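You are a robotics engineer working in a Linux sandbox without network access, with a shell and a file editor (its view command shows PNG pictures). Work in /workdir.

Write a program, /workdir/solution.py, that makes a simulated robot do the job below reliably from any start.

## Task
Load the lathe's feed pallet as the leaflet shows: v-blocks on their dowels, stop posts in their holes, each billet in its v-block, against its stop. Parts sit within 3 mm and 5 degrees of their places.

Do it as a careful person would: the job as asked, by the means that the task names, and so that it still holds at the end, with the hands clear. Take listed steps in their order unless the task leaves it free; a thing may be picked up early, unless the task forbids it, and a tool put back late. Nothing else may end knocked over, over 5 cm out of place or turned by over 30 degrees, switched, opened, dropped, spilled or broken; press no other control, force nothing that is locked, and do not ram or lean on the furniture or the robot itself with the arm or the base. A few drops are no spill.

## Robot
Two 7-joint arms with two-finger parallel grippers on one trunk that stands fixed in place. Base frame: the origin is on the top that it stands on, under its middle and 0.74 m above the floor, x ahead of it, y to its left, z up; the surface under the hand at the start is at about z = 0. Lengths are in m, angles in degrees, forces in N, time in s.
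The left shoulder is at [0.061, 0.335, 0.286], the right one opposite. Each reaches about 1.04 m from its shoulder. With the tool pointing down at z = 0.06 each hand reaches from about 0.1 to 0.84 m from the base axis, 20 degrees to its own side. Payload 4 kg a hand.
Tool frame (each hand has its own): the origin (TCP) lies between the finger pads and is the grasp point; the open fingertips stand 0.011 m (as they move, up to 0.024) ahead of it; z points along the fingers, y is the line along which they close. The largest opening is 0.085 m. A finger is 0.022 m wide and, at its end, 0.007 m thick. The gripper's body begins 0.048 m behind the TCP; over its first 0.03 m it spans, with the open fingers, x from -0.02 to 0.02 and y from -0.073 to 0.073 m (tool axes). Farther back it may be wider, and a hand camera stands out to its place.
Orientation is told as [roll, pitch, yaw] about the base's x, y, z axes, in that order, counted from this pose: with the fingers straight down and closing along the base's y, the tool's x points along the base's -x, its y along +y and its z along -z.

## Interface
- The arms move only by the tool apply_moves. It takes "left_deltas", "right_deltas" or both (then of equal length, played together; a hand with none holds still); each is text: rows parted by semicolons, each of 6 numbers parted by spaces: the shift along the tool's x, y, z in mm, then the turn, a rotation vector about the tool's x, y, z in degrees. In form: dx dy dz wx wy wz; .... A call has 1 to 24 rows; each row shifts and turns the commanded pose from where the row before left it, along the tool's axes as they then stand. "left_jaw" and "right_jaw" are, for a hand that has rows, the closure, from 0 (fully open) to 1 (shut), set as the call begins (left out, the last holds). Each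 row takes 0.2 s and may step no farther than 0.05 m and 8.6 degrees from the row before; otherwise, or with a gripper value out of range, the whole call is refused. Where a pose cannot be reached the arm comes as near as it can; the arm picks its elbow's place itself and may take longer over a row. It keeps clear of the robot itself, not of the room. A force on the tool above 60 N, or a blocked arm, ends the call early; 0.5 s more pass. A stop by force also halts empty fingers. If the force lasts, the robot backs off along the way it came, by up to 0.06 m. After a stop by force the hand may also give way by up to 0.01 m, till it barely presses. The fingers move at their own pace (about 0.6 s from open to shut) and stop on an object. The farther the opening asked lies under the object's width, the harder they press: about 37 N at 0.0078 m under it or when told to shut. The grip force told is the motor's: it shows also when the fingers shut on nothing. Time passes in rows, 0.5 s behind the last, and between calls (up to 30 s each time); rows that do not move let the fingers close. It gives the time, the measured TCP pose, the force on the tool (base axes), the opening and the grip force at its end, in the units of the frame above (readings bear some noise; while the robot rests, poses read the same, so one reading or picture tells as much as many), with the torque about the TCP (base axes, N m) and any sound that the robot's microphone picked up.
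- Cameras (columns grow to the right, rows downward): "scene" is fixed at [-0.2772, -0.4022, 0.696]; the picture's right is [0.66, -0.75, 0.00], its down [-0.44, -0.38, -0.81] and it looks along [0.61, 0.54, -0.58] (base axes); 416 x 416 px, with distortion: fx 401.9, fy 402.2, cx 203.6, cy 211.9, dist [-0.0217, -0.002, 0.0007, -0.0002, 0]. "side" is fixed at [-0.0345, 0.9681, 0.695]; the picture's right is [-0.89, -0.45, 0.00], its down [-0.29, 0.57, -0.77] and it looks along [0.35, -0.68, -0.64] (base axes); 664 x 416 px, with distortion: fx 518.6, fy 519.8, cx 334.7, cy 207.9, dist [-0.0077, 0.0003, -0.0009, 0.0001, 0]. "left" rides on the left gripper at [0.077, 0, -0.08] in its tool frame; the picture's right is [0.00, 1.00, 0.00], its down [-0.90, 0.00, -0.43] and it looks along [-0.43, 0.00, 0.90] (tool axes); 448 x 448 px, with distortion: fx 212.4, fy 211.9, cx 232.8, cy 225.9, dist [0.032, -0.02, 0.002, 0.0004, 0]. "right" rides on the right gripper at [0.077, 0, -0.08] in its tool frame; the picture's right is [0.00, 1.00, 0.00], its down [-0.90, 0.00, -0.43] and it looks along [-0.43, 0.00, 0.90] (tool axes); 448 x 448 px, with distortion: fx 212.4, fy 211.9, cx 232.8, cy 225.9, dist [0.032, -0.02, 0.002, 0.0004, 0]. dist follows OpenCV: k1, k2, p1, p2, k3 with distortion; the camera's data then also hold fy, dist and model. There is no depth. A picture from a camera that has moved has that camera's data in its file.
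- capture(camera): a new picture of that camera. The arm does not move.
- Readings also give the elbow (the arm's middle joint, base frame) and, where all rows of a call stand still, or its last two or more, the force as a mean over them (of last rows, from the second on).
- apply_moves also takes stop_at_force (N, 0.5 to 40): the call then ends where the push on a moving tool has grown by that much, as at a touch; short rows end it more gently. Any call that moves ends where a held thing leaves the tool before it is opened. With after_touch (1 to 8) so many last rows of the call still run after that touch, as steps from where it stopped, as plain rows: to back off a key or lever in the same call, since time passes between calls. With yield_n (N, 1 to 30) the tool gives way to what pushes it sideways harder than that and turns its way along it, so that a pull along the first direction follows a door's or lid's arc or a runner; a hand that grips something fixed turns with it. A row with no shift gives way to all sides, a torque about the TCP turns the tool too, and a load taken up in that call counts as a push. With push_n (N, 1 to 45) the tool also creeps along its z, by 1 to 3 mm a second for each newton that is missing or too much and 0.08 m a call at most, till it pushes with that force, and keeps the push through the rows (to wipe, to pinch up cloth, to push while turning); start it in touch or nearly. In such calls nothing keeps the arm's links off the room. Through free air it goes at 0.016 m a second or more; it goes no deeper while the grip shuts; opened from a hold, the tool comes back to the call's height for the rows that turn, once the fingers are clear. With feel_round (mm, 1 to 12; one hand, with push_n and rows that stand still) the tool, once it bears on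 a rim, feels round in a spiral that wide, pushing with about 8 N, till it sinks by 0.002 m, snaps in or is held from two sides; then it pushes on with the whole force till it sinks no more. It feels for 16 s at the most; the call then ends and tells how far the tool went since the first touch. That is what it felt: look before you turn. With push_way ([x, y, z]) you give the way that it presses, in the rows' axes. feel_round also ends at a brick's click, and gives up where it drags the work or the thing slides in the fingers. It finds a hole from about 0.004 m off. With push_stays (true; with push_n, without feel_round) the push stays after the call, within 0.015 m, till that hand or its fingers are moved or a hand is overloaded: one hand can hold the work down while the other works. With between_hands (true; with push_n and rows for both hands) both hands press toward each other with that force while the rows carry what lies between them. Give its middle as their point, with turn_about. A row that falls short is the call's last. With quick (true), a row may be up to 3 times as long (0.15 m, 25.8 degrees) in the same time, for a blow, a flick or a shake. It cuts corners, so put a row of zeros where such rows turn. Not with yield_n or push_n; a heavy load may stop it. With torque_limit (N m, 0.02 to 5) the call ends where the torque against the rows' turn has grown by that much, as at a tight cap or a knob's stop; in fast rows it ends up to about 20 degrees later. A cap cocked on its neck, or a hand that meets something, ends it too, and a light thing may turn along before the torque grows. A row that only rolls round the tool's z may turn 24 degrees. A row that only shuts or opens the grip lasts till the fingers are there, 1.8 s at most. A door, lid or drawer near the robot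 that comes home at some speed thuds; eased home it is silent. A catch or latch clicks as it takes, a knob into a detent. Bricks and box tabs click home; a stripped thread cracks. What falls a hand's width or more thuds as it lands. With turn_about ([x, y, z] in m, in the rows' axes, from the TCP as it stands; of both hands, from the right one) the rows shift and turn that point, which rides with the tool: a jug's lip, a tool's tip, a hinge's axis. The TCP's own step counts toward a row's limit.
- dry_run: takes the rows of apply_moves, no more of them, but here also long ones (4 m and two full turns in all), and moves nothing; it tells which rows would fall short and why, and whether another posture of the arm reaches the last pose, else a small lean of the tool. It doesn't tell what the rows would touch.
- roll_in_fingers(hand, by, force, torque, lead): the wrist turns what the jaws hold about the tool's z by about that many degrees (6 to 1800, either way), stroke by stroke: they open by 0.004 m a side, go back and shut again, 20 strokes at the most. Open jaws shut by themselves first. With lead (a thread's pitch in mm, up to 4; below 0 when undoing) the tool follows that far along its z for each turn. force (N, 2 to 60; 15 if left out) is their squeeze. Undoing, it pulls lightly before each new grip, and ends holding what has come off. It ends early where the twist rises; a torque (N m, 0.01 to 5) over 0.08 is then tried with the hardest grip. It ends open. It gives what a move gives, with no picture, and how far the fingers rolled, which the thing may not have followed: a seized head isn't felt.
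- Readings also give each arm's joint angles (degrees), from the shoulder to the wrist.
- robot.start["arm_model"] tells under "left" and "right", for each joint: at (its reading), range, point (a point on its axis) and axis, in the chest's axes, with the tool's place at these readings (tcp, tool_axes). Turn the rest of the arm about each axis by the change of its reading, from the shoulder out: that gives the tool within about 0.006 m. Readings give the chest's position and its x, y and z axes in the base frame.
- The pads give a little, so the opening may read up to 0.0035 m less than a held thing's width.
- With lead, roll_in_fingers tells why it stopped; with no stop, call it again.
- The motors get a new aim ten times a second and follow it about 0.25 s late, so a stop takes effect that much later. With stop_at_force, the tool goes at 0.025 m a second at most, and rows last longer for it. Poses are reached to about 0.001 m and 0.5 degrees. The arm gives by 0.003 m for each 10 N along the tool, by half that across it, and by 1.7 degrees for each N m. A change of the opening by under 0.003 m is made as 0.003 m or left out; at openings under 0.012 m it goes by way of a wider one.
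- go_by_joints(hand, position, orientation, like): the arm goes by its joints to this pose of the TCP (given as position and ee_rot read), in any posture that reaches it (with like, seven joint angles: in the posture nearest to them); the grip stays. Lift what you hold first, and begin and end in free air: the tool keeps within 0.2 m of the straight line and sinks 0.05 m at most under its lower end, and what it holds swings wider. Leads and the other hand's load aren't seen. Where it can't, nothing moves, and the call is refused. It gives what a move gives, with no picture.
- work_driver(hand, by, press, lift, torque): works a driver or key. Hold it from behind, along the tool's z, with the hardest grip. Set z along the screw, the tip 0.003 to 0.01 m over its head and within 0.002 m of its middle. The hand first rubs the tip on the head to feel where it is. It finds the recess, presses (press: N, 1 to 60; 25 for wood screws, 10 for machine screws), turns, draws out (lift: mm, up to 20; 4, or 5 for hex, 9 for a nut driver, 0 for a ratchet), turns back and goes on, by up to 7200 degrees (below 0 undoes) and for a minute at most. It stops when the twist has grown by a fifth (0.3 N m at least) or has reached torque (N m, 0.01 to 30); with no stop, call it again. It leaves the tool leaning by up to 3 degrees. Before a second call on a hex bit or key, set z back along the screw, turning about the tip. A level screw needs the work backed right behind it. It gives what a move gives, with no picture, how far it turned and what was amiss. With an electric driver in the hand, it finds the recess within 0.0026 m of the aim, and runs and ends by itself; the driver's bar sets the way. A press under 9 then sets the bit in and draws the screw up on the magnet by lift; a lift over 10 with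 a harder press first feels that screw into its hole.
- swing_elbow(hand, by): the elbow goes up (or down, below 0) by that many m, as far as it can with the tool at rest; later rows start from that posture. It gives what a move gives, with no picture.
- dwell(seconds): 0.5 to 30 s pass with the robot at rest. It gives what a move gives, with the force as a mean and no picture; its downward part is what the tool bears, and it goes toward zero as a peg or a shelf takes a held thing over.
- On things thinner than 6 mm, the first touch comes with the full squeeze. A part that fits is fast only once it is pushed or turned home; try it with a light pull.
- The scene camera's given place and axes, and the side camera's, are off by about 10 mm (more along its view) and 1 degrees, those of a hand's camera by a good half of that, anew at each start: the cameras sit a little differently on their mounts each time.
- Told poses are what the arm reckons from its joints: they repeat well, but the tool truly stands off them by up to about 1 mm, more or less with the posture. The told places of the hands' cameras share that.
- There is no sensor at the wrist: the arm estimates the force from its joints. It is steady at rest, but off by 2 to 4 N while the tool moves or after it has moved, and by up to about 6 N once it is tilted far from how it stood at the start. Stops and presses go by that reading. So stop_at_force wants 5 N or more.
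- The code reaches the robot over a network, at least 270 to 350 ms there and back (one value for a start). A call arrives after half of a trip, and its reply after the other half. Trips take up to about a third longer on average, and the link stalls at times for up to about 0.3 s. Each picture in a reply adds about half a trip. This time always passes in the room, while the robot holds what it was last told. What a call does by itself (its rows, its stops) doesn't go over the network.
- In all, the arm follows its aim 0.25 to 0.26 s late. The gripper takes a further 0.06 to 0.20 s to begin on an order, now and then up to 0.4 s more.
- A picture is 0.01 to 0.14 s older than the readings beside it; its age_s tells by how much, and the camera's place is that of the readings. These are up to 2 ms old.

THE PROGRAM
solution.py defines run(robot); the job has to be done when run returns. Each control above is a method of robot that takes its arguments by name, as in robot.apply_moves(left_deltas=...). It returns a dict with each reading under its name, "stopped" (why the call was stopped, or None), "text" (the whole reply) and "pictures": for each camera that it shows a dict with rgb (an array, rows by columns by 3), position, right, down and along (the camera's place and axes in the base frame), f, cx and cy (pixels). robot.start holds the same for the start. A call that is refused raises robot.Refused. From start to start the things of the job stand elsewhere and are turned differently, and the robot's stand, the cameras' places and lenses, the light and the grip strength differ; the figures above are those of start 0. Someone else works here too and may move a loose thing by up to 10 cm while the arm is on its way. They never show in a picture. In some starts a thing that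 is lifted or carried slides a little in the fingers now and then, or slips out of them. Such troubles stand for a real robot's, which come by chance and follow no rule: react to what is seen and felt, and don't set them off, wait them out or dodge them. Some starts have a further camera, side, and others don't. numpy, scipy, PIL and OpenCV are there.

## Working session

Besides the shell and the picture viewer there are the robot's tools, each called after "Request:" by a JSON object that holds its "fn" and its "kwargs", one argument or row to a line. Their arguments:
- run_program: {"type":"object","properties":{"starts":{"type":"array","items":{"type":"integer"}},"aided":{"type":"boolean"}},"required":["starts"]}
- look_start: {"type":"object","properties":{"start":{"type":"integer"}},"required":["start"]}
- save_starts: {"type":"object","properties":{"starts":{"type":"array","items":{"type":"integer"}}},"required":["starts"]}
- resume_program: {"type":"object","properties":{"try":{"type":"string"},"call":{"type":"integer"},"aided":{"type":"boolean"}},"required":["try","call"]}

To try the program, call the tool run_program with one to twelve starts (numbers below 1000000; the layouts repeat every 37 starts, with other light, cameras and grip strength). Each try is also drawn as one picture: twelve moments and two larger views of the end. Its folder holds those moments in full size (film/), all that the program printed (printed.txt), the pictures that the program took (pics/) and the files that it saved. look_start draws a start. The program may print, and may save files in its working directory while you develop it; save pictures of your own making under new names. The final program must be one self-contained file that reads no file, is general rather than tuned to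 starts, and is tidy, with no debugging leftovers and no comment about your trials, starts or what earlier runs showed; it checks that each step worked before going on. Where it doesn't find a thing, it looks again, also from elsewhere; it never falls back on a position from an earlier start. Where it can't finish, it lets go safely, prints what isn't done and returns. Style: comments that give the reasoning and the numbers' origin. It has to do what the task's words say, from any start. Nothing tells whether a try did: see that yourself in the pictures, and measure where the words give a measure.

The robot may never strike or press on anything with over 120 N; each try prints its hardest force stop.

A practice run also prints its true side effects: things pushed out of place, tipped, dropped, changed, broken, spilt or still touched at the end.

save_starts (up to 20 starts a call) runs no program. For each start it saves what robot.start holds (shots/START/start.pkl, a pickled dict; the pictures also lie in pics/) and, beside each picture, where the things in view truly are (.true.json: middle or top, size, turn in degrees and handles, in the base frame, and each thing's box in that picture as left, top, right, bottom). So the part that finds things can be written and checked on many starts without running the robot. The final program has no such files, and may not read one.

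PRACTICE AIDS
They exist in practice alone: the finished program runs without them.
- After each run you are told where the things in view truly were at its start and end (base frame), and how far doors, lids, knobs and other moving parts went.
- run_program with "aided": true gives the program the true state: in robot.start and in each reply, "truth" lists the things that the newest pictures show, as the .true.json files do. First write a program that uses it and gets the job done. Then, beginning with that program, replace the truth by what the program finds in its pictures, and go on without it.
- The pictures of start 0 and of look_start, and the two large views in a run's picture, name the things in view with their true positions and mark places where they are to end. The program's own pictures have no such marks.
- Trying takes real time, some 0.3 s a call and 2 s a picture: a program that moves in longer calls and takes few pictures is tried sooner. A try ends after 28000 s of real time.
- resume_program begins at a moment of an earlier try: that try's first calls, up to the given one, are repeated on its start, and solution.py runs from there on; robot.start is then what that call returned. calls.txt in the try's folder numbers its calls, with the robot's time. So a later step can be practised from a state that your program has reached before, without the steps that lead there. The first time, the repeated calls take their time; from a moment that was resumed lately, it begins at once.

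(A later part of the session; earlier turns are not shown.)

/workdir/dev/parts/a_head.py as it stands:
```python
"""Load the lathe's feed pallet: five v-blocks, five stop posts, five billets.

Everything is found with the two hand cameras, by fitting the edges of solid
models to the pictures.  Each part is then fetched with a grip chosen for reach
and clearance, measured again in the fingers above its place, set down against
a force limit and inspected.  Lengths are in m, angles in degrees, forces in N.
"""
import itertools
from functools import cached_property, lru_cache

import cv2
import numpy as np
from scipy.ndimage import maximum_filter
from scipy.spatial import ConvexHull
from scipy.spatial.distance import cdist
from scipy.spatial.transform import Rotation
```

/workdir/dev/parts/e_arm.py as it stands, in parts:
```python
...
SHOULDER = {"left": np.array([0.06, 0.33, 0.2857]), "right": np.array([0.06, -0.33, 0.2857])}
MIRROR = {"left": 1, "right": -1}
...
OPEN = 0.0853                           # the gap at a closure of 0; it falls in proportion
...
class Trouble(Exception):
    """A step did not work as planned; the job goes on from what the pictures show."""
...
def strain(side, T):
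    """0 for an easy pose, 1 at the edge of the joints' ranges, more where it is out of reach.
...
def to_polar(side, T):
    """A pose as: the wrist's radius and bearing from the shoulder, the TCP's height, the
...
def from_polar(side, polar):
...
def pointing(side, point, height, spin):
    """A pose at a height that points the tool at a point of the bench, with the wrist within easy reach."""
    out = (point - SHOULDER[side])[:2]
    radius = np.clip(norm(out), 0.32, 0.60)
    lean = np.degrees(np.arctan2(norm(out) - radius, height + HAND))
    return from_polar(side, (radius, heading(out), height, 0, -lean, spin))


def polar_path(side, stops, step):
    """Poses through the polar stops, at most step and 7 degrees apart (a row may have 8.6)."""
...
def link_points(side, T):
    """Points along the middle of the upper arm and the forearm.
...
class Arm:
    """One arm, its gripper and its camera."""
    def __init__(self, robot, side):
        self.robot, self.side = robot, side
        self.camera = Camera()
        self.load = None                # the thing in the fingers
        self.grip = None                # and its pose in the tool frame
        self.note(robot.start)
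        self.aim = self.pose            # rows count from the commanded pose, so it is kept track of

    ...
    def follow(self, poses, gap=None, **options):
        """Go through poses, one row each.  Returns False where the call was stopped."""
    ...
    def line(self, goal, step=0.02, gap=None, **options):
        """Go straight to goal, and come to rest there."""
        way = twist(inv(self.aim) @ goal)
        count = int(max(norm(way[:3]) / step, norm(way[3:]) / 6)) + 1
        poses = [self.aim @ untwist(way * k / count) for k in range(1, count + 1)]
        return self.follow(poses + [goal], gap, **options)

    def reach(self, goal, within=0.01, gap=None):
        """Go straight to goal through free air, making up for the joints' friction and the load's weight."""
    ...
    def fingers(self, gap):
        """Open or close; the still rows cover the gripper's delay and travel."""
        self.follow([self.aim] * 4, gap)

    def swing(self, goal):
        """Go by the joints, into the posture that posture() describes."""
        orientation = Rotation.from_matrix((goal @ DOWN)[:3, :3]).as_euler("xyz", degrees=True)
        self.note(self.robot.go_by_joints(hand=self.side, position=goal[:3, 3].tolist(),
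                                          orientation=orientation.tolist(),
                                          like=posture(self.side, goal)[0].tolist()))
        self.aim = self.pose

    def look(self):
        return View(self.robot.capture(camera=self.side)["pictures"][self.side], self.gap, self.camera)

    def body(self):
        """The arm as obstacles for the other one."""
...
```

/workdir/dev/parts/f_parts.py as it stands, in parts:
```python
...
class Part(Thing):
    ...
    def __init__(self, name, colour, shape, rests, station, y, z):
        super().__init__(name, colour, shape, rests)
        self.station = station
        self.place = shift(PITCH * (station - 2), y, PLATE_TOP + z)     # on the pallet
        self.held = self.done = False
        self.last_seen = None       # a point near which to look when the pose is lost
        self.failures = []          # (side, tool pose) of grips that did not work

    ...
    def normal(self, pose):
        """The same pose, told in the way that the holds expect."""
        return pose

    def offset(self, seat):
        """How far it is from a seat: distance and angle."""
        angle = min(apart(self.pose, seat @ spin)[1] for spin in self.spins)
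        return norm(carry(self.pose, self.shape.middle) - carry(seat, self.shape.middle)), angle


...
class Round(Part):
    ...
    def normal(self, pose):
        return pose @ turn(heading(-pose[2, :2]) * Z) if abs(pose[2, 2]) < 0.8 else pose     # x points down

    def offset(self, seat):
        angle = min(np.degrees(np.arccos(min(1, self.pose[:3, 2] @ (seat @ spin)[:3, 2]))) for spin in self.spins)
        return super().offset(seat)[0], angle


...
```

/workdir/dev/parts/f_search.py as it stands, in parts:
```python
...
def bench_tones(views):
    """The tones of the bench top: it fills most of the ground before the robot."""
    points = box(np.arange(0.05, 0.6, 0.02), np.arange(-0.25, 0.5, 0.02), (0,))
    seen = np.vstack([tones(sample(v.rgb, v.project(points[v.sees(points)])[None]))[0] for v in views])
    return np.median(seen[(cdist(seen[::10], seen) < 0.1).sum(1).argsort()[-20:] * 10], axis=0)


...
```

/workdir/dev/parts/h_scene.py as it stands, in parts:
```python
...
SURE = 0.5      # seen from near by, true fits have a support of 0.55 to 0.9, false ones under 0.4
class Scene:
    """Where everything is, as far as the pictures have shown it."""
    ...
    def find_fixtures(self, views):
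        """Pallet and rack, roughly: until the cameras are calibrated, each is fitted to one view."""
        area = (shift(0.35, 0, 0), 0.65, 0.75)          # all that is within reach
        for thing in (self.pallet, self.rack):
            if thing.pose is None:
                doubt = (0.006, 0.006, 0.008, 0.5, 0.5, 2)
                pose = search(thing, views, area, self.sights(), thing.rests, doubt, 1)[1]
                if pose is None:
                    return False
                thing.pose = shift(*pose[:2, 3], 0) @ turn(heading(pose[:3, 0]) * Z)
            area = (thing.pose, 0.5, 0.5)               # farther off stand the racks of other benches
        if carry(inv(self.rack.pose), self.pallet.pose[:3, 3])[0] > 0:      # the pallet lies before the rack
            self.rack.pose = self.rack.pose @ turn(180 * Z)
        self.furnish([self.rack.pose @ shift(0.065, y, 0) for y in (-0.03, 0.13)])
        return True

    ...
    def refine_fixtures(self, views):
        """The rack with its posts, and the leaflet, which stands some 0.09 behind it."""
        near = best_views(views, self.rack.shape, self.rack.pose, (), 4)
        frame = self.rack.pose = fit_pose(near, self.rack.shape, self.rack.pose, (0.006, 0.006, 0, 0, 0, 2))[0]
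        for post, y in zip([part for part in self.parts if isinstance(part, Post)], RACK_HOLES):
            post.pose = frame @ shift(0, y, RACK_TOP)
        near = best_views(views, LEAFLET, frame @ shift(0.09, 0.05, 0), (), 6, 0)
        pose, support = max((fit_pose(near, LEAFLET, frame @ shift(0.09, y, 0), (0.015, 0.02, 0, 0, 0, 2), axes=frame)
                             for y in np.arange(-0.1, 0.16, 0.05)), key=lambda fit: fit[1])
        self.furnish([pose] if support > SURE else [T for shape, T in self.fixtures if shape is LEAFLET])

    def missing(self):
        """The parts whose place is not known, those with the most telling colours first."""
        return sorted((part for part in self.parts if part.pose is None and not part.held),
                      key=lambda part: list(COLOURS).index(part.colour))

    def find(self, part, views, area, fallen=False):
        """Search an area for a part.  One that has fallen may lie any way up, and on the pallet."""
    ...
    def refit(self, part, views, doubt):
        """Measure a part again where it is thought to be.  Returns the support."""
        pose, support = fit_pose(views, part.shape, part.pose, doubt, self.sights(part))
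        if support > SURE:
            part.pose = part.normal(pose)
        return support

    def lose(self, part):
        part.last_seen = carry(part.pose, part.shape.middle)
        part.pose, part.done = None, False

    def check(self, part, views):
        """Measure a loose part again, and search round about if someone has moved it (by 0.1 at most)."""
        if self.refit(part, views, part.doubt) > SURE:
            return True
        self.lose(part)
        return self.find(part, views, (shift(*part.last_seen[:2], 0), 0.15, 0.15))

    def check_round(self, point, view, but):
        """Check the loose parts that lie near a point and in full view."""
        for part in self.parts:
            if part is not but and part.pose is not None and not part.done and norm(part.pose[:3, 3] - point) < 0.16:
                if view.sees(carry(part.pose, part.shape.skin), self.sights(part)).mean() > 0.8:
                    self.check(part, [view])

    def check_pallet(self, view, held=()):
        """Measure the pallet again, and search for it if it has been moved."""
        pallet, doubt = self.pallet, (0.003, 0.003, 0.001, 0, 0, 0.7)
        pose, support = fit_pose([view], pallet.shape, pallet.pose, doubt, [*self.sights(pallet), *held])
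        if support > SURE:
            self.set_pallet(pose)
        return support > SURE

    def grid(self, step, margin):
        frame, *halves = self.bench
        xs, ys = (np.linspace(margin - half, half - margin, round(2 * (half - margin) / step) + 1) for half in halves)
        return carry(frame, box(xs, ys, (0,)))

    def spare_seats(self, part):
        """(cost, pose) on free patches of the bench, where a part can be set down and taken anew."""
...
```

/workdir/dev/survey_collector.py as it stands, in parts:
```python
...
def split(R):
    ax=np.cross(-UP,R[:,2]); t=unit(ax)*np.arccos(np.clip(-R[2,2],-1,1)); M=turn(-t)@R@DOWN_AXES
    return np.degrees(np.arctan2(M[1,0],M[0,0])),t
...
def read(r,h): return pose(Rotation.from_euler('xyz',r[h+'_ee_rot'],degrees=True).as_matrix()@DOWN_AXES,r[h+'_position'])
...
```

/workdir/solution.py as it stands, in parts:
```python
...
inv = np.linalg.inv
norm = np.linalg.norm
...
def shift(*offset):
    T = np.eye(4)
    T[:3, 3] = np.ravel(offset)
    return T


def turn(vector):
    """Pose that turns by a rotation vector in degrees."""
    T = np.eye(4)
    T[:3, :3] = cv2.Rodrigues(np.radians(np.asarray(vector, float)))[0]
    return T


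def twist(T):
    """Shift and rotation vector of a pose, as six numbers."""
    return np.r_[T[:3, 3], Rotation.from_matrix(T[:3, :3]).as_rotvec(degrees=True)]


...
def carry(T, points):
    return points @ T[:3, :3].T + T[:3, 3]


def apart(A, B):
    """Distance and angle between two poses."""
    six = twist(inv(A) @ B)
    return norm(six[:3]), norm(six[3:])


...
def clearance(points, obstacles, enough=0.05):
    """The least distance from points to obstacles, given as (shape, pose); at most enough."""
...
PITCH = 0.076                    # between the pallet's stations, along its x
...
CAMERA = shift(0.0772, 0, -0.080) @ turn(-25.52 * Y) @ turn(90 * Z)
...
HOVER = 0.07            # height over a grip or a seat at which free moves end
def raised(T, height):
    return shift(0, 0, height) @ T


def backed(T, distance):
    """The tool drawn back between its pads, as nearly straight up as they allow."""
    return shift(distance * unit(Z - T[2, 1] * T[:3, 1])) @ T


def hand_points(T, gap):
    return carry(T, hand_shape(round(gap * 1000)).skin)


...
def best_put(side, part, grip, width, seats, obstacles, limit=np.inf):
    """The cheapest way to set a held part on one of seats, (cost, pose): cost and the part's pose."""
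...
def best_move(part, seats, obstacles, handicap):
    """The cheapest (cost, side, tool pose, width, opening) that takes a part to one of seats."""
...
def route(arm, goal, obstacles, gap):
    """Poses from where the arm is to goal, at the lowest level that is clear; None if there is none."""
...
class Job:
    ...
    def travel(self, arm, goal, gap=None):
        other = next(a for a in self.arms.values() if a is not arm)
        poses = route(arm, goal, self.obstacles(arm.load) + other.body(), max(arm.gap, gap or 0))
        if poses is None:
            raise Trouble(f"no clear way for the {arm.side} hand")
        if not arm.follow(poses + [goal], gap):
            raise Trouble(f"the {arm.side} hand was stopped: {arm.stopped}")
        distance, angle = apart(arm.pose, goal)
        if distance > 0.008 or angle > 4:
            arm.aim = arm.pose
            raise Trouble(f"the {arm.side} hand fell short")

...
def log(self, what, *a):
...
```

```bash
cd /workdir && sed -i 's/for y in (-0.03, 0.13)\]/for y in (-0.11, 0.12)]/; s/np.arange(-0.1, 0.16, 0.05)/np.arange(-0.15, 0.16, 0.05)/' dev/parts/h_scene.py && cat > dev/parts/i_job.py <<'EOF'
# ------------------------------------------------------------------- the job

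# Views of the bench from well over the leaflet's top (0.26), as polar poses of the left hand.
SURVEY = [(0.34, -7, 0.40, 0, 0, 27), (0.33, 2, 0.40, -10, 0, 98),
          (0.23, -28, 0.38, 5, -9, 208), (0.44, -40, 0.36, 14, 5, 290)]
WIDER = [(0.50, -30, 0.38, 0, -10, 180), (0.52, 0, 0.38, 0, -10, 90), (0.36, 0, 0.38, 0, 0, 270)]
TOUCH = 8           # a force that is surely a touch: the reading drifts by up to 4 N in a move
TRIES = 7           # of fetching one part, before the job is given up

# How far off a pose may be, along and about the tool's axes (held) or the base's (set down).
IN_HAND = (0.002, 0.0005, 0.002, 0.7, 3, 0.7)
SLID = (0.006, 0.0005, 0.006, 1, 12, 1)
SET_DOWN = (0.002, 0.002, 0.002, 2, 2, 2)


def mirrored(side, polar):
    s = MIRROR[side]
    return np.multiply(polar, (1, s, 1, s, 1, s)) + (0, 0, 0, 0, 0, 180 - 180 * s)


class Job:
    def __init__(self, robot):
        self.scene = Scene()
        self.arms = {side: Arm(robot, side) for side in SHOULDER}
        self.working = None         # the arm that has the bench; the other one is parked

    # ---- getting about

    def travel(self, arm, goal, gap=None):
        other = next(a for a in self.arms.values() if a is not arm)
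        poses = route(arm, goal, self.scene.obstacles(arm.load) + other.body(), max(arm.gap, gap or 0))
        if poses is None:
            raise Trouble(f"no clear way for the {arm.side} hand")
        if not arm.follow(poses + [goal], gap):
            raise Trouble(f"the {arm.side} hand was {arm.stopped}")
        distance, angle = apart(arm.pose, goal)
        arm.aim = arm.pose
        if distance > 0.008 or angle > 4:
            raise Trouble(f"the {arm.side} hand fell short")

    def park(self, arm):
        """Out to the arm's own side, as far as the wall allows."""
        for bearing in (60, 30, 0, -15):
            goal = from_polar(arm.side, mirrored(arm.side, (0.34, bearing, 0.34, 0, 0, 180)))
            points = np.vstack([hand_points(goal, OPEN), link_points(arm.side, goal)])
            if clearance(points, self.scene.backdrop, 0.1) > 0.075:
                break
        self.travel(arm, goal, OPEN)

    def use(self, side):
        if self.working not in (None, self.arms[side]):
            self.park(self.working)
        self.working = self.arms[side]
        return self.working

    def look_at(self, point, height, spin, sides=SHOULDER):
        """A view of a point of the bench, from a height or as near above it as there is room; or None."""
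        def dislike(side):
            return abs(norm((point - SHOULDER[side])[:2]) - 0.45) + 0.1 * (self.arms[side] is not self.working)

        for extra, side in itertools.product((0, 0.08, 0.18), sorted(sides, key=dislike)):
            goal = pointing(side, point, height + extra, spin)
            obstacles = self.scene.obstacles()
            if (strain(side, goal) < 0.9 and clearance(hand_points(goal, OPEN), obstacles) > 0.02
                    and clearance(link_points(side, goal), obstacles, 0.1) > 0.08):
                with suppress(Trouble):
                    self.travel(self.use(side), goal, OPEN)
                    return self.working.look()
        return None

    # ---- finding things

    def survey(self, stops):
        """Views from high up, where no knowledge of the bench is needed."""
        views = []
        for side, arm in self.arms.items():
            for stop in stops:
                arm.follow(polar_path(side, [to_polar(side, arm.aim), mirrored(side, stop)], 0.04))
                arm.line(arm.aim)
                views.append(arm.look())
            arm.follow(polar_path(side, [to_polar(side, arm.aim), np.array((0.32, 0, 0.40, 0, 0, 180))], 0.04))
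        return views

    def calibrate(self, side):
        """Find where a camera sits on its hand, from views of the pallet's rings from three sides."""
        arm, pallet = self.arms[side], self.scene.pallet
        views = []
        for stops in (((0.20, 180), (0.13, 280), (0.12, 180), (0.13, 80)), ((0.16, 130), (0.16, 230))):
            views += filter(None, [self.look_at(pallet.pose[:3, 3], *stop, [side]) for stop in stops])
            for flip in (0, 180) if len(views) > 2 else ():
                mount, pose, support = fit_mount(views, pallet.shape, pallet.pose @ turn(flip * Z))
                if support > 0.7:
                    arm.camera.mount, pallet.pose = mount, pose
                    return views
        raise Trouble(f"the {side} camera could not be calibrated on the pallet")

    def begin(self):
        for side, arm in self.arms.items():
            first = from_polar(side, mirrored(side, SURVEY[0]))
            arm.line(shift(first[:3, 3] - arm.aim[:3, 3]) @ arm.aim, 0.04)
            arm.swing(first)
        views = self.survey(SURVEY)
        for arm in self.arms.values():
            arm.camera.bench = bench_tones([view for view in views if view.camera is arm.camera])
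        if not self.scene.find_fixtures(views):
            views += self.survey(WIDER)
            if not self.scene.find_fixtures(views):
                raise Trouble("the pallet or the post rack was not found")
        self.working = self.arms["left"]
        for side in ("right", "left"):
            views += self.calibrate(side)
        self.scene.refine_fixtures(views)
        for part in self.scene.missing():
            self.scene.find(part, views, self.scene.bench)

    def hunt(self, part):
        """Look for a part round where it was last seen, then all over the bench."""
        scene, views = self.scene, []
        if part.last_seen is not None:
            point = part.last_seen * (1, 1, 0)
            views += filter(None, [self.look_at(point, 0.16, spin) for spin in (240, 120)])
            if views and scene.find(part, views, (shift(point), 0.22, 0.22), fallen=True):
                return
        for point in scene.grid(0.3, 0.15):
            views += filter(None, [self.look_at(point, 0.25, 180)])
            if views and scene.find(part, views, scene.bench, fallen=part.last_seen is not None):
                return
        raise Trouble(f"the {part.name} was not found")

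    # ---- fetching

    def plan(self, part):
        """The best (cost, side, tool pose, width, opening, detour) for taking a part toward its place."""
        def handicap(side, T):
            arm = self.arms[side]
            change = 0.3 + 0.2 if arm is not self.working else 0.002 * apart(arm.aim, T)[1]
            failed = [apart(T, U) for s, U in part.failures if s == side]
            return change + 3 * sum(distance < 0.02 and angle < 20 for distance, angle in failed)

        scene = self.scene
        best = (*best_move(part, [(0, scene.seat(part))], scene.obstacles(part), handicap), False)
        if best[0] > 9:     # so awkward that it may be better to set it down and take it anew
            detour = best_move(part, scene.spare_seats(part), scene.obstacles(part), handicap)
            if detour[0] + 5 < best[0]:
                best = (detour[0] + 5, *detour[1:], True)
        return best

    def approach(self, part, plan):
        """Bring the open fingers round a part, measuring it on the way.  Returns the plan as it then stands."""
        scene = self.scene
        for _ in range(4):
            if plan[0] == np.inf:
                raise Trouble(f"there is no way to take the {part.name}")
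            _, side, T, width, opening, _ = plan
            part.failures.append((side, T))         # till it has worked
            arm = self.use(side)
            self.travel(arm, backed(T, 0.09), OPEN)
            part.failures.pop()
            views = [arm.look()]
            found = scene.check(part, views)
            scene.check_round(T[:3, 3], views[0], part)
            if not found:
                raise Trouble(f"the {part.name} is not where it was")
            plan = self.plan(part)
            if plan[0] < np.inf and plan[1] == side and np.less(apart(T, plan[2]), (0.02, 20)).all():
                break
        else:
            raise Trouble(f"no grip on the {part.name} stays good")
        _, side, T, width, opening, _ = plan
        grip = inv(T) @ part.pose
        arm.reach(backed(T, 0.04), gap=opening)
        views.append(arm.look())
        if scene.refit(part, views, part.doubt) < SURE:
            raise Trouble(f"the {part.name} is not where it was")
        T = part.pose @ inv(grip)
        part.failures.append((side, T))
        arm.reach(backed(T, 0.028), 0.001)
        if not arm.line(T, 0.005, stop_at_force=TOUCH) and apart(arm.pose, T)[0] > 0.003:
            raise Trouble(f"the fingers met something at the {part.name}")
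        return arm, grip, plan

    def take(self, part, plan):
        """Grip a part and lift it.  Returns whether it is to be set down on the bench first."""
        arm, grip, (_, _, _, width, opening, detour) = self.approach(part, plan)
        arm.fingers(0)
        if not width - 0.004 < arm.gap < width + 0.002:     # the pads give by up to 3.5 mm
            arm.fingers(opening)
            raise Trouble(f"the fingers did not close on the {part.name} as they should")
        grip[[0, 2], 3] = (inv(arm.pose) @ part.pose)[[0, 2], 3]    # the pads centre it and square it
        arm.load, arm.grip, arm.width = part, grip, width
        part.held, part.pose = True, None
        start = arm.aim
        # Slowly at first: it may have to come out of a hole or off its dowels.
        if not arm.follow([raised(start, h) for h in (0.004, 0.008, 0.013, 0.02, 0.03, 0.045, HOVER)]):
            raise Trouble(f"lifting the {part.name}, the hand was {arm.stopped}")
        part.failures.pop()
        return detour

    # ---- setting down

    def measure_load(self, arm, view):
        """Where the part sits in the fingers now: it may have slid."""
        if not arm.holding():
            raise Trouble(f"the {arm.load.name} has slipped out")
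        pose, support = max((fit_pose([view], arm.load.shape, view.hand @ arm.grip, doubt, axes=view.hand)
                             for doubt in (IN_HAND, SLID)), key=lambda fit: fit[1])
        if support > 0.4:
            arm.grip = inv(view.hand) @ pose

    def choose_seat(self, arm, seats):
        seat = best_put(arm.side, arm.load, arm.grip, arm.width, seats, self.scene.obstacles(arm.load))[1]
        if seat is None:
            raise Trouble(f"held as it is, the {arm.load.name} cannot be set down there")
        return seat

    def release(self, arm, seat):
        """Let go of the part and draw back.  Returns a view of it."""
        part, start = arm.load, arm.aim
        arm.fingers(min(arm.width + 0.008, OPEN))
        arm.load, part.held, part.pose = None, False, part.normal(seat)
        arm.follow([backed(start, h) for h in (0.005, 0.012, 0.02, 0.03, 0.04, 0.04)])
        view = arm.look()
        arm.line(backed(start, HOVER))
        return view

    def set_aside(self, arm):
        """Set the held part down on a free patch of the bench."""
        part, scene = arm.load, self.scene
        seat = self.choose_seat(arm, scene.spare_seats(part))
        self.travel(arm, raised(seat @ inv(arm.grip), HOVER))
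        view = arm.look()
        self.measure_load(arm, view)
        arm.reach(raised(seat @ inv(arm.grip), 0.012))
        arm.line(raised(seat @ inv(arm.grip), -0.003), 0.003, stop_at_force=TOUCH)
        scene.refit(part, [self.release(arm, seat)], SET_DOWN)

    def load(self, arm):
        """Set the held part in its place on the pallet."""
        part, scene = arm.load, self.scene
        place = inv(scene.pallet.pose) @ self.choose_seat(arm, [(0, scene.seat(part))])
        short = -0.002 if isinstance(part, Billet) else 0   # a billet goes down clear of its stop

        def tool(height, along=short):
            return scene.pallet.pose @ shift(0, along, height) @ place @ inv(arm.grip)

        def measure():
            view = arm.look()
            self.measure_load(arm, view)
            if not scene.check_pallet(view, [(part.shape, view.hand @ arm.grip)]):
                raise Trouble("the pallet is not where it was")

        self.travel(arm, tool(HOVER))
        measure()
        arm.reach(tool(part.lead + 0.008))
        for attempt in range(3):
            measure()
            arm.reach(tool(part.lead + 0.003), 0.00045)
            arm.line(tool(-0.002), 0.003, stop_at_force=TOUCH)
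            if arm.holding() and arm.pose[2, 3] - tool(0)[2, 3] < 0.0025:
                break
            arm.reach(tool(part.lead + 0.008))
        else:
            raise Trouble(f"the {part.name} does not go into its place")
        if short:
            arm.line(tool(0.0003, 0.0008), 0.002)
        view = self.release(arm, scene.pallet.pose @ place)
        scene.check_pallet(view)
        part.done = self.seated(part, [view])

    def seated(self, part, views):
        """Whether the part is seen in its place, with a margin on the 3 mm and 5 degrees allowed."""
        if self.scene.refit(part, views, SET_DOWN) < SURE:
            return False
        return np.less(part.offset(self.scene.seat(part)), (0.0022, 3.5)).all()

    # ---- the whole

    def recover(self):
        """After a trouble: get the hand clear, and set down or account for what it held."""
        arm = self.working
        part = arm.load
        if part and not arm.holding():
            part.held, part.pose, arm.load = False, arm.pose @ arm.grip, None
            self.scene.lose(part)
        arm.aim = arm.pose
        rise = 0.12 - hand_points(arm.pose, arm.gap)[:, 2].min()
        if rise > 0:
            arm.line(raised(arm.aim, rise) if arm.load else backed(arm.aim, rise), 0.01)
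        if arm.load:
            self.set_aside(arm)

    def advance(self, parts):
        """Deal with one of the parts of a step: the first that is easy to take, or else the easiest."""
        plans = []
        for part in parts:
            if part.pose is None:
                part.tries += 1
                self.hunt(part)
            plans.append((self.plan(part), part))
            if plans[-1][0][0] < 3:
                break
        plan, part = min(plans, key=lambda option: option[0][0])
        part.tries += 1
        if self.take(part, plan):
            self.set_aside(self.working)
        else:
            self.load(self.working)

    def inspect(self):
        """Look the loaded pallet over; what has been nudged is done again."""
        scene = self.scene
        for stations in ((0, 1), (2, 3, 4)):
            point = carry(scene.pallet.pose, np.array([PITCH * (np.mean(stations) - 2), 0.02, 0]))
            views = list(filter(None, [self.look_at(point, 0.13, spin) for spin in (240, 120)]))
            if views and scene.check_pallet(views[-1]):
                for part in scene.parts:
                    if part.done and part.station in stations and not isinstance(part, Block):
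                        part.done = self.seated(part, views)

    def work(self):
        parts = self.scene.parts
        while todo := [part for part in parts if not part.done]:
            if max(part.tries for part in todo) >= TRIES:
                return
            try:
                if self.working.load:
                    todo[0].tries += 1
                    self.recover()
                self.advance([part for part in todo if part.step == todo[0].step])
                if all(part.done for part in parts):
                    self.inspect()
            except Trouble as trouble:
                print(f"Trouble: {trouble}.")
                with suppress(Trouble):
                    self.recover()

    def finish(self):
        """Leave the hands empty and clear."""
        arm = self.working
        if arm and arm.load:
            arm.line(raised(arm.aim, -arm.aim[2, 3]), 0.01, stop_at_force=TOUCH)
            self.release(arm, arm.pose @ arm.grip)
        if arm:
            with suppress(Trouble):
                self.park(arm)


def run(robot):
    job = Job(robot)
    try:
        job.begin()
        job.work()
    except (Trouble, robot.Refused) as trouble:
        print(f"Giving up: {trouble}.")
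    job.finish()
    left = [part.name for part in job.scene.parts if not part.done]
    print("Not done: " + ", ".join(left) if left else "The pallet is loaded.")
EOF
python3 - <<'EOF'
p='/workdir/dev/parts/a_head.py'; s=open(p).read()
s=s.replace("import itertools\n","import itertools\nfrom contextlib import suppress\n"); open(p,'w').write(s)
p='/workdir/dev/parts/f_parts.py'; s=open(p).read()
s=s.replace("        self.failures = []","        self.tries = 0\n        self.failures = []"); open(p,'w').write(s)
p='/workdir/dev/parts/e_arm.py'; s=open(p).read()
s=s.replace("""        self.grip = None                # and its pose in the tool frame
""","""        self.grip = None                # its pose in the tool frame
        self.width = None               # and its width between the pads
""").replace("    def swing(self, goal):",'''    def holding(self):
        return self.gap > self.width - 0.005 and "left the" not in (self.stopped or "")

    def swing(self, goal):''')
open(p,'w').write(s)
EOF
cat > dev/stub.py <<'EOF'


# ---- DEV OVERLAY
import pickle, traceback, sys, time as _time
class Rec:
    def __init__(s, r):
        s.r = r; s.start = r.start; s.Refused = r.Refused; s.calls = []; s.truth = r.start.get('truth'); s.time = 0; s.known = {}
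    def __getattr__(s, n):
        def f(**k):
            rep = getattr(s.r, n)(**k)
            s.calls.append((n, k, {a: ({c: {x: y for x, y in p.items() if x != 'rgb'} for c, p in b.items()} if a == 'pictures' and b else b) for a, b in rep.items()}))
            if rep.get('truth'): s.truth = rep['truth']
            s.time = rep.get('time', s.time)
            if rep.get('stopped') and 'as much as was asked' not in rep['stopped']: say('STOP', rep['stopped'][:300])
            snd = [l for l in (rep.get('text') or '').split('\n') if 'sound' in l.lower() or 'heard' in l.lower()]
            if snd: say('SOUND', snd[0][:150])
            return rep
        return f
def f3(v, k=1000): return '(' + ' '.join('%.1f' % (x * k) for x in v) + ')'
def say(*a): print('%d %.0fs' % (len(REC.calls), REC.time), *a, file=LOGF, flush=True)
def terr(th, pose):
    ts = [t for t in REC.truth or [] if th.name[:6] in t['name']]
    if pose is None or not ts: return ''
    c = carry(pose, th.shape.middle); t = min(ts, key=lambda t: norm(np.array(t['centre']) - c))
    return 'err' + f3(c - np.array(t['centre'])) + ' tilt %s' % t.get('tilt')
def hook(cls, name, after=None, before=None):
    old = getattr(cls, name)
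    def new(self, *a, **k):
        st = before(self, *a, **k) if before else None
        r = old(self, *a, **k)
        if after: after(self, r, st, *a, **k)
        return r
    setattr(cls, name, new)
_fp = fit_pose; LAST = []
def fit_pose(*a, **k):
    r = _fp(*a, **k); LAST.append(r); del LAST[:-4]; return r
_fm = fit_mount
def fit_mount(*a, **k):
    r = _fm(*a, **k); say('mount %.2f' % r[2], f3(twist(inv(CAMERA) @ r[0])[:3])); STATE['mounts'].append(r[0]); return r
_se = search
def search(th, *a, **k):
    r = _se(th, *a, **k); say('search', th.name, '%.2f' % r[0], 'None' if r[1] is None else f3(carry(r[1], th.shape.middle)) + ' up' + f3(r[1][2, :3], 1), terr(th, r[1])); return r
def moved(th, a, b): return 'moved' + f3(carry(b, th.shape.middle) - carry(a, th.shape.middle)) + '%.1fdeg' % apart(a, b)[1]
hook(Scene, 'refit', lambda s, r, st, p, *a: say('refit', p.name, '%.2f' % r, moved(p, st, LAST[-1][0]), terr(p, LAST[-1][0])), lambda s, p, *a: p.pose)
hook(Scene, 'check_pallet', lambda s, r, st, *a: say('pallet %.2f' % LAST[-1][1], moved(s.pallet, st, LAST[-1][0]), terr(s.pallet, s.pallet.pose)), lambda s, *a: s.pallet.pose)
hook(Job, 'measure_load', lambda s, r, st, arm, v: say('inhand', arm.load.name, '%.2f/%.2f' % (LAST[-2][1], LAST[-1][1]), moved(arm.load, st, arm.grip), terr(arm.load, v.hand @ arm.grip), 'gap %.1f' % (arm.gap * 1e3)), lambda s, arm, v: arm.grip)
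hook(Job, 'plan', lambda s, r, st, p: say('plan', p.name, '%.2f' % r[0], *((r[1], to_polar(r[1], r[2]).round(2).tolist(), r[3:]) if r[0] < np.inf else ())))
hook(Job, 'seated', lambda s, r, st, p, v: say('SEATED' if r else 'NOT SEATED', p.name, '%.1fmm %.1fdeg' % (p.offset(s.scene.seat(p))[0] * 1e3, p.offset(s.scene.seat(p))[1])))
hook(Arm, 'fingers', lambda s, r, st, g: g == 0 and say('shut gap %.1f' % (s.gap * 1e3), 'F', f3(s.force, 1), REC.calls[-1][2].get(s.side + '_grasp_force')))
def _line(s, r, st, goal, *a, **k):
    if k.get('stop_at_force'): say('guarded', 'free' if r else 'touch', 'off', f3(s.pose[:3, 3] - goal[:3, 3]), '%.1fdeg' % apart(s.pose, goal)[1], 'F', f3(s.force, 1))
hook(Arm, 'line', _line)
hook(Job, 'inspect', None, lambda s: say('INSPECT'))
hook(Job, 'hunt', None, lambda s, p: say('HUNT', p.name))
hook(Job, 'set_aside', None, lambda s, a: say('ASIDE', a.load.name))
_ti = Trouble.__init__
def _trouble(s, *a): Exception.__init__(s, *a); say('TROUBLE', *a)
Trouble.__init__ = _trouble
_run = run; STATE = {'mounts': []}
def run(robot):
    global REC, LOGF
    REC = Rec(robot); LOGF = open('log.txt', 'w'); t0 = _time.process_time()
    try: _run(REC)
    except Exception: traceback.print_exc(file=sys.stdout); traceback.print_exc(file=LOGF)
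    say('cpu %.0f' % (_time.process_time() - t0))
    pickle.dump(REC.calls, open('calls.pkl', 'wb')); pickle.dump(STATE, open('state.pkl', 'wb'))
EOF
cat > dev/build.sh <<'EOF'
#!/bin/bash
# build.sh [final|dev]
cd /workdir; cat dev/parts/*.py > solution.py
[ "$1" != final ] && cat dev/stub.py >> solution.py
tar czf dev/bak/$(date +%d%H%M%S).tgz dev/parts
python3 -c "import ast;ast.parse(open('solution.py').read())" && wc -l solution.py
EOF
dev/build.sh dev; python3 -c "
exec(open('/workdir/solution.py').read())
print(mirrored('right',SURVEY[1]))"
```

```text
1654 solution.py
[  0.33  -2.     0.4   10.     0.   262.  ]
```

Request:
{"fn": "run_program", "kwargs": {
  "starts": [0,1,2,3],
  "aided": true
}}

```text
start 0: the program ran to its end; ended at 752 s after 382 calls; force stops 0; side effects: none; picture: runs/010_start0/film.png
truly, at the start (base frame, m): pallet plate middle [0.226, 0.211, 0.015], turned -93.0 degrees; blue v-block middle [0.459, 0.548, 0.017], turned -5.0 degrees; stop post middle [0.465, 0.288, 0.038], turned -90.0 degrees; aluminium billet middle [0.38, -0.11, 0.034], turned -90.0 degrees; green v-block middle [0.382, 0.645, 0.013], turned -13.0 degrees; stop post middle [0.465, 0.244, 0.038], turned -90.0 degrees; copper billet middle [0.51, -0.001, 0.014], turned -122.0 degrees; red v-block middle [0.592, 0.589, 0.016], turned -19.0 degrees; stop post middle [0.465, 0.2, 0.038], turned -90.0 degrees; nylon billet middle [0.256, -0.11, 0.031], turned -90.0 degrees; yellow v-block middle [0.263, 0.466, 0.014], turned -79.0 degrees; stop post middle [0.465, 0.156, 0.038], turned -90.0 degrees; steel billet middle [0.47, -0.241, 0.016], turned 100.0 degrees; white v-block middle [0.455, 0.393, 0.012], turned 30.0 degrees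; stop post middle [0.465, 0.112, 0.038], turned -90.0 degrees; brass billet middle [0.318, -0.11, 0.022], turned -90.0 degrees
truly, at the end (base frame, m): pallet plate middle [0.226, 0.211, 0.015], turned -93.0 degrees; blue v-block middle [0.231, 0.363, 0.036], turned 87.0 degrees; stop post middle [0.285, 0.055, 0.039], turned -3.0 degrees; aluminium billet middle [0.232, 0.363, 0.065], turned 177.0 degrees; green v-block middle [0.227, 0.286, 0.032], turned -93.0 degrees; stop post middle [0.268, 0.132, 0.039], turned 177.0 degrees; copper billet middle [0.511, -0.003, 0.014], turned -122.0 degrees; red v-block middle [0.223, 0.211, 0.035], turned -93.0 degrees; stop post middle [0.292, 0.207, 0.039], turned -153.0 degrees; nylon billet middle [0.224, 0.211, 0.061], turned 177.0 degrees; yellow v-block middle [0.218, 0.135, 0.033], turned -93.0 degrees; stop post middle [0.276, 0.285, 0.039], turned 176.0 degrees; steel billet middle [0.47, -0.241, 0.016], turned 100.0 degrees; white v-block middle [0.215, 0.059, 0.031], turned 87.0 degrees; stop post middle [0.3, 0.359, 0.039], turned -93.0 degrees; brass billet middle [0.217, 0.059, 0.051], turned 177.0 degrees
Trouble: the blue v-block is not where it was.
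Trouble: lifting the blue v-block, the hand was stopped in row 7 (left hand): the held thing left the tool; the commanded pose is now the measured one.
Trouble: lifting the brass billet, the hand was stopped in row 7 (right hand): the held thing left the tool; the commanded pose is now the measured one.
Trouble: held as it is, the copper billet cannot be set down there.
Trouble: held as it is, the copper billet cannot be set down there.
Trouble: held as it is, the copper billet cannot be set down there.
Trouble: held as it is, the copper billet cannot be set down there.
Trouble: held as it is, the copper billet cannot be set down there.
Trouble: held as it is, the copper billet cannot be set down there.
Trouble: held as it is, the copper billet cannot be set down there.
Not done: copper billet, steel billet

start 1: the program ran to its end; ended at 850 s after 393 calls; force stops 0; side effects: none; picture: runs/010_start1/film.png
truly, at the start (base frame, m): pallet plate middle [0.27, 0.039, 0.015], turned -97.0 degrees; blue v-block middle [0.399, 0.331, 0.017], turned 104.0 degrees; stop post middle [0.465, 0.138, 0.038], turned -90.0 degrees; aluminium billet middle [0.38, -0.26, 0.034], turned -90.0 degrees; green v-block middle [0.25, 0.428, 0.013], turned -57.0 degrees; stop post middle [0.465, 0.094, 0.038], turned -90.0 degrees; copper billet middle [0.442, -0.26, 0.024], turned -90.0 degrees; red v-block middle [0.383, 0.506, 0.016], turned -148.0 degrees; stop post middle [0.465, 0.05, 0.038], turned -90.0 degrees; nylon billet middle [0.173, -0.315, 0.02], turned 118.0 degrees; yellow v-block middle [0.176, 0.339, 0.014], turned 76.0 degrees; stop post middle [0.465, 0.006, 0.038], turned -90.0 degrees; steel billet middle [0.464, -0.128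, 0.016], turned 130.0 degrees; white v-block middle [0.509, 0.215, 0.012], turned -83.0 degrees; stop post middle [0.465, -0.038, 0.038], turned -90.0 degrees; brass billet middle [0.318, -0.26, 0.022], turned -90.0 degrees
truly, at the end (base frame, m): pallet plate middle [0.27, 0.039, 0.015], turned -97.0 degrees; blue v-block middle [0.286, 0.19, 0.036], turned 83.0 degrees; stop post middle [0.318, -0.12, 0.039], turned -129.0 degrees; aluminium billet middle [0.285, 0.19, 0.065], turned 173.0 degrees; green v-block middle [0.277, 0.115, 0.032], turned -97.0 degrees; stop post middle [0.307, -0.041, 0.039], turned -97.0 degrees; copper billet middle [0.277, 0.115, 0.053], turned 173.0 degrees; red v-block middle [0.267, 0.039, 0.035], turned -97.0 degrees; stop post middle [0.335, 0.031, 0.039], turned -127.0 degrees; nylon billet middle [0.268, 0.039, 0.061], turned 173.0 degrees; yellow v-block middle [0.258, -0.036, 0.033], turned 83.0 degrees; stop post middle [0.325, 0.11, 0.039], turned 173.0 degrees; steel billet middle [0.259, -0.036, 0.056], turned 173.0 degrees; white v-block middle [0.249, -0.112, 0.031], turned 83.0 degrees; stop post middle [0.354, 0.183, 0.039], turned 172.0 degrees; brass billet middle [0.251, -0.112, 0.051], turned -7.0 degrees
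Trouble: there is no way to take the stop post 2.
Trouble: there is no way to take the stop post 2.
Trouble: there is no way to take the stop post 2.
Trouble: there is no way to take the stop post 2.
Trouble: there is no way to take the stop post 2.
Trouble: there is no way to take the stop post 2.
Not done: stop post 2

start 2: the program ran to its end; ended at 434 s after 206 calls; force stops 0; side effects: none; picture: runs/010_start2/film.png
truly, at the start (base frame, m): pallet plate middle [0.251, 0.134, 0.015], turned -82.0 degrees; blue v-block middle [0.422, 0.42, 0.017], turned -164.0 degrees; stop post middle [0.415, 0.238, 0.038], turned -90.0 degrees; aluminium billet middle [0.33, -0.16, 0.034], turned -90.0 degrees; green v-block middle [0.195, 0.527, 0.013], turned 27.0 degrees; stop post middle [0.415, 0.194, 0.038], turned -90.0 degrees; copper billet middle [0.392, -0.16, 0.024], turned -90.0 degrees; red v-block middle [0.346, 0.634, 0.016], turned 73.0 degrees; stop post middle [0.415, 0.15, 0.038], turned -90.0 degrees; nylon billet middle [0.206, -0.16, 0.031], turned -90.0 degrees; yellow v-block middle [0.304, 0.405, 0.014], turned 15.0 degrees; stop post middle [0.415, 0.106, 0.038], turned -90.0 degrees; steel billet middle [0.399, -0.037, 0.016], turned -99.0 degrees; white v-block middle [0.44, 0.319, 0.012], turned -53.0 degrees; stop post middle [0.415, 0.062, 0.038], turned -90.0 degrees; brass billet middle [0.268, -0.16, 0.022], turned -90.0 degrees
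truly, at the end (base frame, m): pallet plate middle [0.251, 0.134, 0.015], turned -82.0 degrees; blue v-block middle [0.226, 0.284, 0.036], turned -83.0 degrees; stop post middle [0.415, 0.238, 0.038], turned -90.0 degrees; aluminium billet middle [0.33, -0.16, 0.034], turned -90.0 degrees; green v-block middle [0.237, 0.209, 0.032], turned -82.0 degrees; stop post middle [0.415, 0.194, 0.038], turned -90.0 degrees; copper billet middle [0.392, -0.16, 0.024], turned -90.0 degrees; red v-block middle [0.248, 0.134, 0.035], turned 98.0 degrees; stop post middle [0.415, 0.15, 0.038], turned -90.0 degrees; nylon billet middle [0.206, -0.16, 0.031], turned -90.0 degrees; yellow v-block middle [0.259, 0.059, 0.033], turned 98.0 degrees; stop post middle [0.415, 0.106, 0.038], turned -90.0 degrees; steel billet middle [0.399, -0.037, 0.016], turned -99.0 degrees; white v-block middle [0.269, -0.016, 0.031], turned -82.0 degrees; stop post middle [0.287, 0.272, 0.052], turned -169.0 degrees; brass billet middle [0.268, -0.16, 0.022], turned -90.0 degrees
Trouble: the white v-block is not where it was.
Trouble: the right hand fell short.
Trouble: held as it is, the stop post 1 cannot be set down there.
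Trouble: held as it is, the stop post 1 cannot be set down there.
Trouble: held as it is, the stop post 1 cannot be set down there.
Trouble: held as it is, the stop post 1 cannot be set down there.
Trouble: held as it is, the stop post 1 cannot be set down there.
Trouble: held as it is, the stop post 1 cannot be set down there.
Not done: stop post 1, stop post 2, stop post 3, stop post 4, stop post 5, aluminium billet, nylon billet, brass billet, copper billet, steel billet

start 3: the program ran to its end; ended at 589 s after 301 calls; force stops 0; side effects: none; picture: runs/010_start3/film.png
truly, at the start (base frame, m): pallet plate middle [0.273, 0.218, 0.015], turned 87.0 degrees; blue v-block middle [0.45, 0.497, 0.017], turned -128.0 degrees; stop post middle [0.465, 0.288, 0.038], turned -90.0 degrees; aluminium billet middle [0.38, -0.11, 0.034], turned -90.0 degrees; green v-block middle [0.309, 0.579, 0.013], turned 20.0 degrees; stop post middle [0.465, 0.244, 0.038], turned -90.0 degrees; copper billet middle [0.442, -0.11, 0.024], turned -90.0 degrees; red v-block middle [0.622, 0.546, 0.016], turned -48.0 degrees; stop post middle [0.465, 0.2, 0.038], turned -90.0 degrees; nylon billet middle [0.243, -0.208, 0.02], turned -93.0 degrees; yellow v-block middle [0.292, 0.487, 0.014], turned -95.0 degrees; stop post middle [0.465, 0.156, 0.038], turned -90.0 degrees; steel billet middle [0.526, 0.013, 0.016], turned 23.0 degrees; white v-block middle [0.45, 0.361, 0.012], turned -114.0 degrees; stop post middle [0.465, 0.112, 0.038], turned -90.0 degrees; brass billet middle [0.318, -0.11, 0.022], turned -90.0 degrees
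truly, at the end (base frame, m): pallet plate middle [0.273, 0.218, 0.015], turned 87.0 degrees; blue v-block middle [0.268, 0.066, 0.036], turned -93.0 degrees; stop post middle [0.216, 0.406, 0.027], turned 8.0 degrees; aluminium billet middle [0.38, -0.11, 0.034], turned -90.0 degrees; green v-block middle [0.272, 0.142, 0.032], turned -93.0 degrees; stop post middle [0.232, 0.296, 0.039], turned -4.0 degrees; copper billet middle [0.442, -0.11, 0.024], turned -90.0 degrees; red v-block middle [0.276, 0.218, 0.035], turned -93.0 degrees; stop post middle [0.208, 0.221, 0.039], turned 57.0 degrees; nylon billet middle [0.243, -0.208, 0.02], turned -93.0 degrees; yellow v-block middle [0.28, 0.294, 0.033], turned -93.0 degrees; stop post middle [0.224, 0.145, 0.039], turned -3.0 degrees; steel billet middle [0.526, 0.013, 0.016], turned 23.0 degrees; white v-block middle [0.284, 0.37, 0.031], turned -93.0 degrees; stop post middle [0.2, 0.07, 0.039], turned 177.0 degrees; brass billet middle [0.318, -0.11, 0.022], turned -90.0 degrees
Trouble: the stop post 5 does not go into its place.
Trouble: held as it is, the stop post 5 cannot be set down there.
Trouble: held as it is, the stop post 5 cannot be set down there.
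Trouble: held as it is, the stop post 5 cannot be set down there.
Trouble: held as it is, the stop post 5 cannot be set down there.
Trouble: held as it is, the stop post 5 cannot be set down there.
Trouble: held as it is, the stop post 5 cannot be set down there.
Not done: stop post 5, aluminium billet, nylon billet, brass billet, copper billet, steel billet
```

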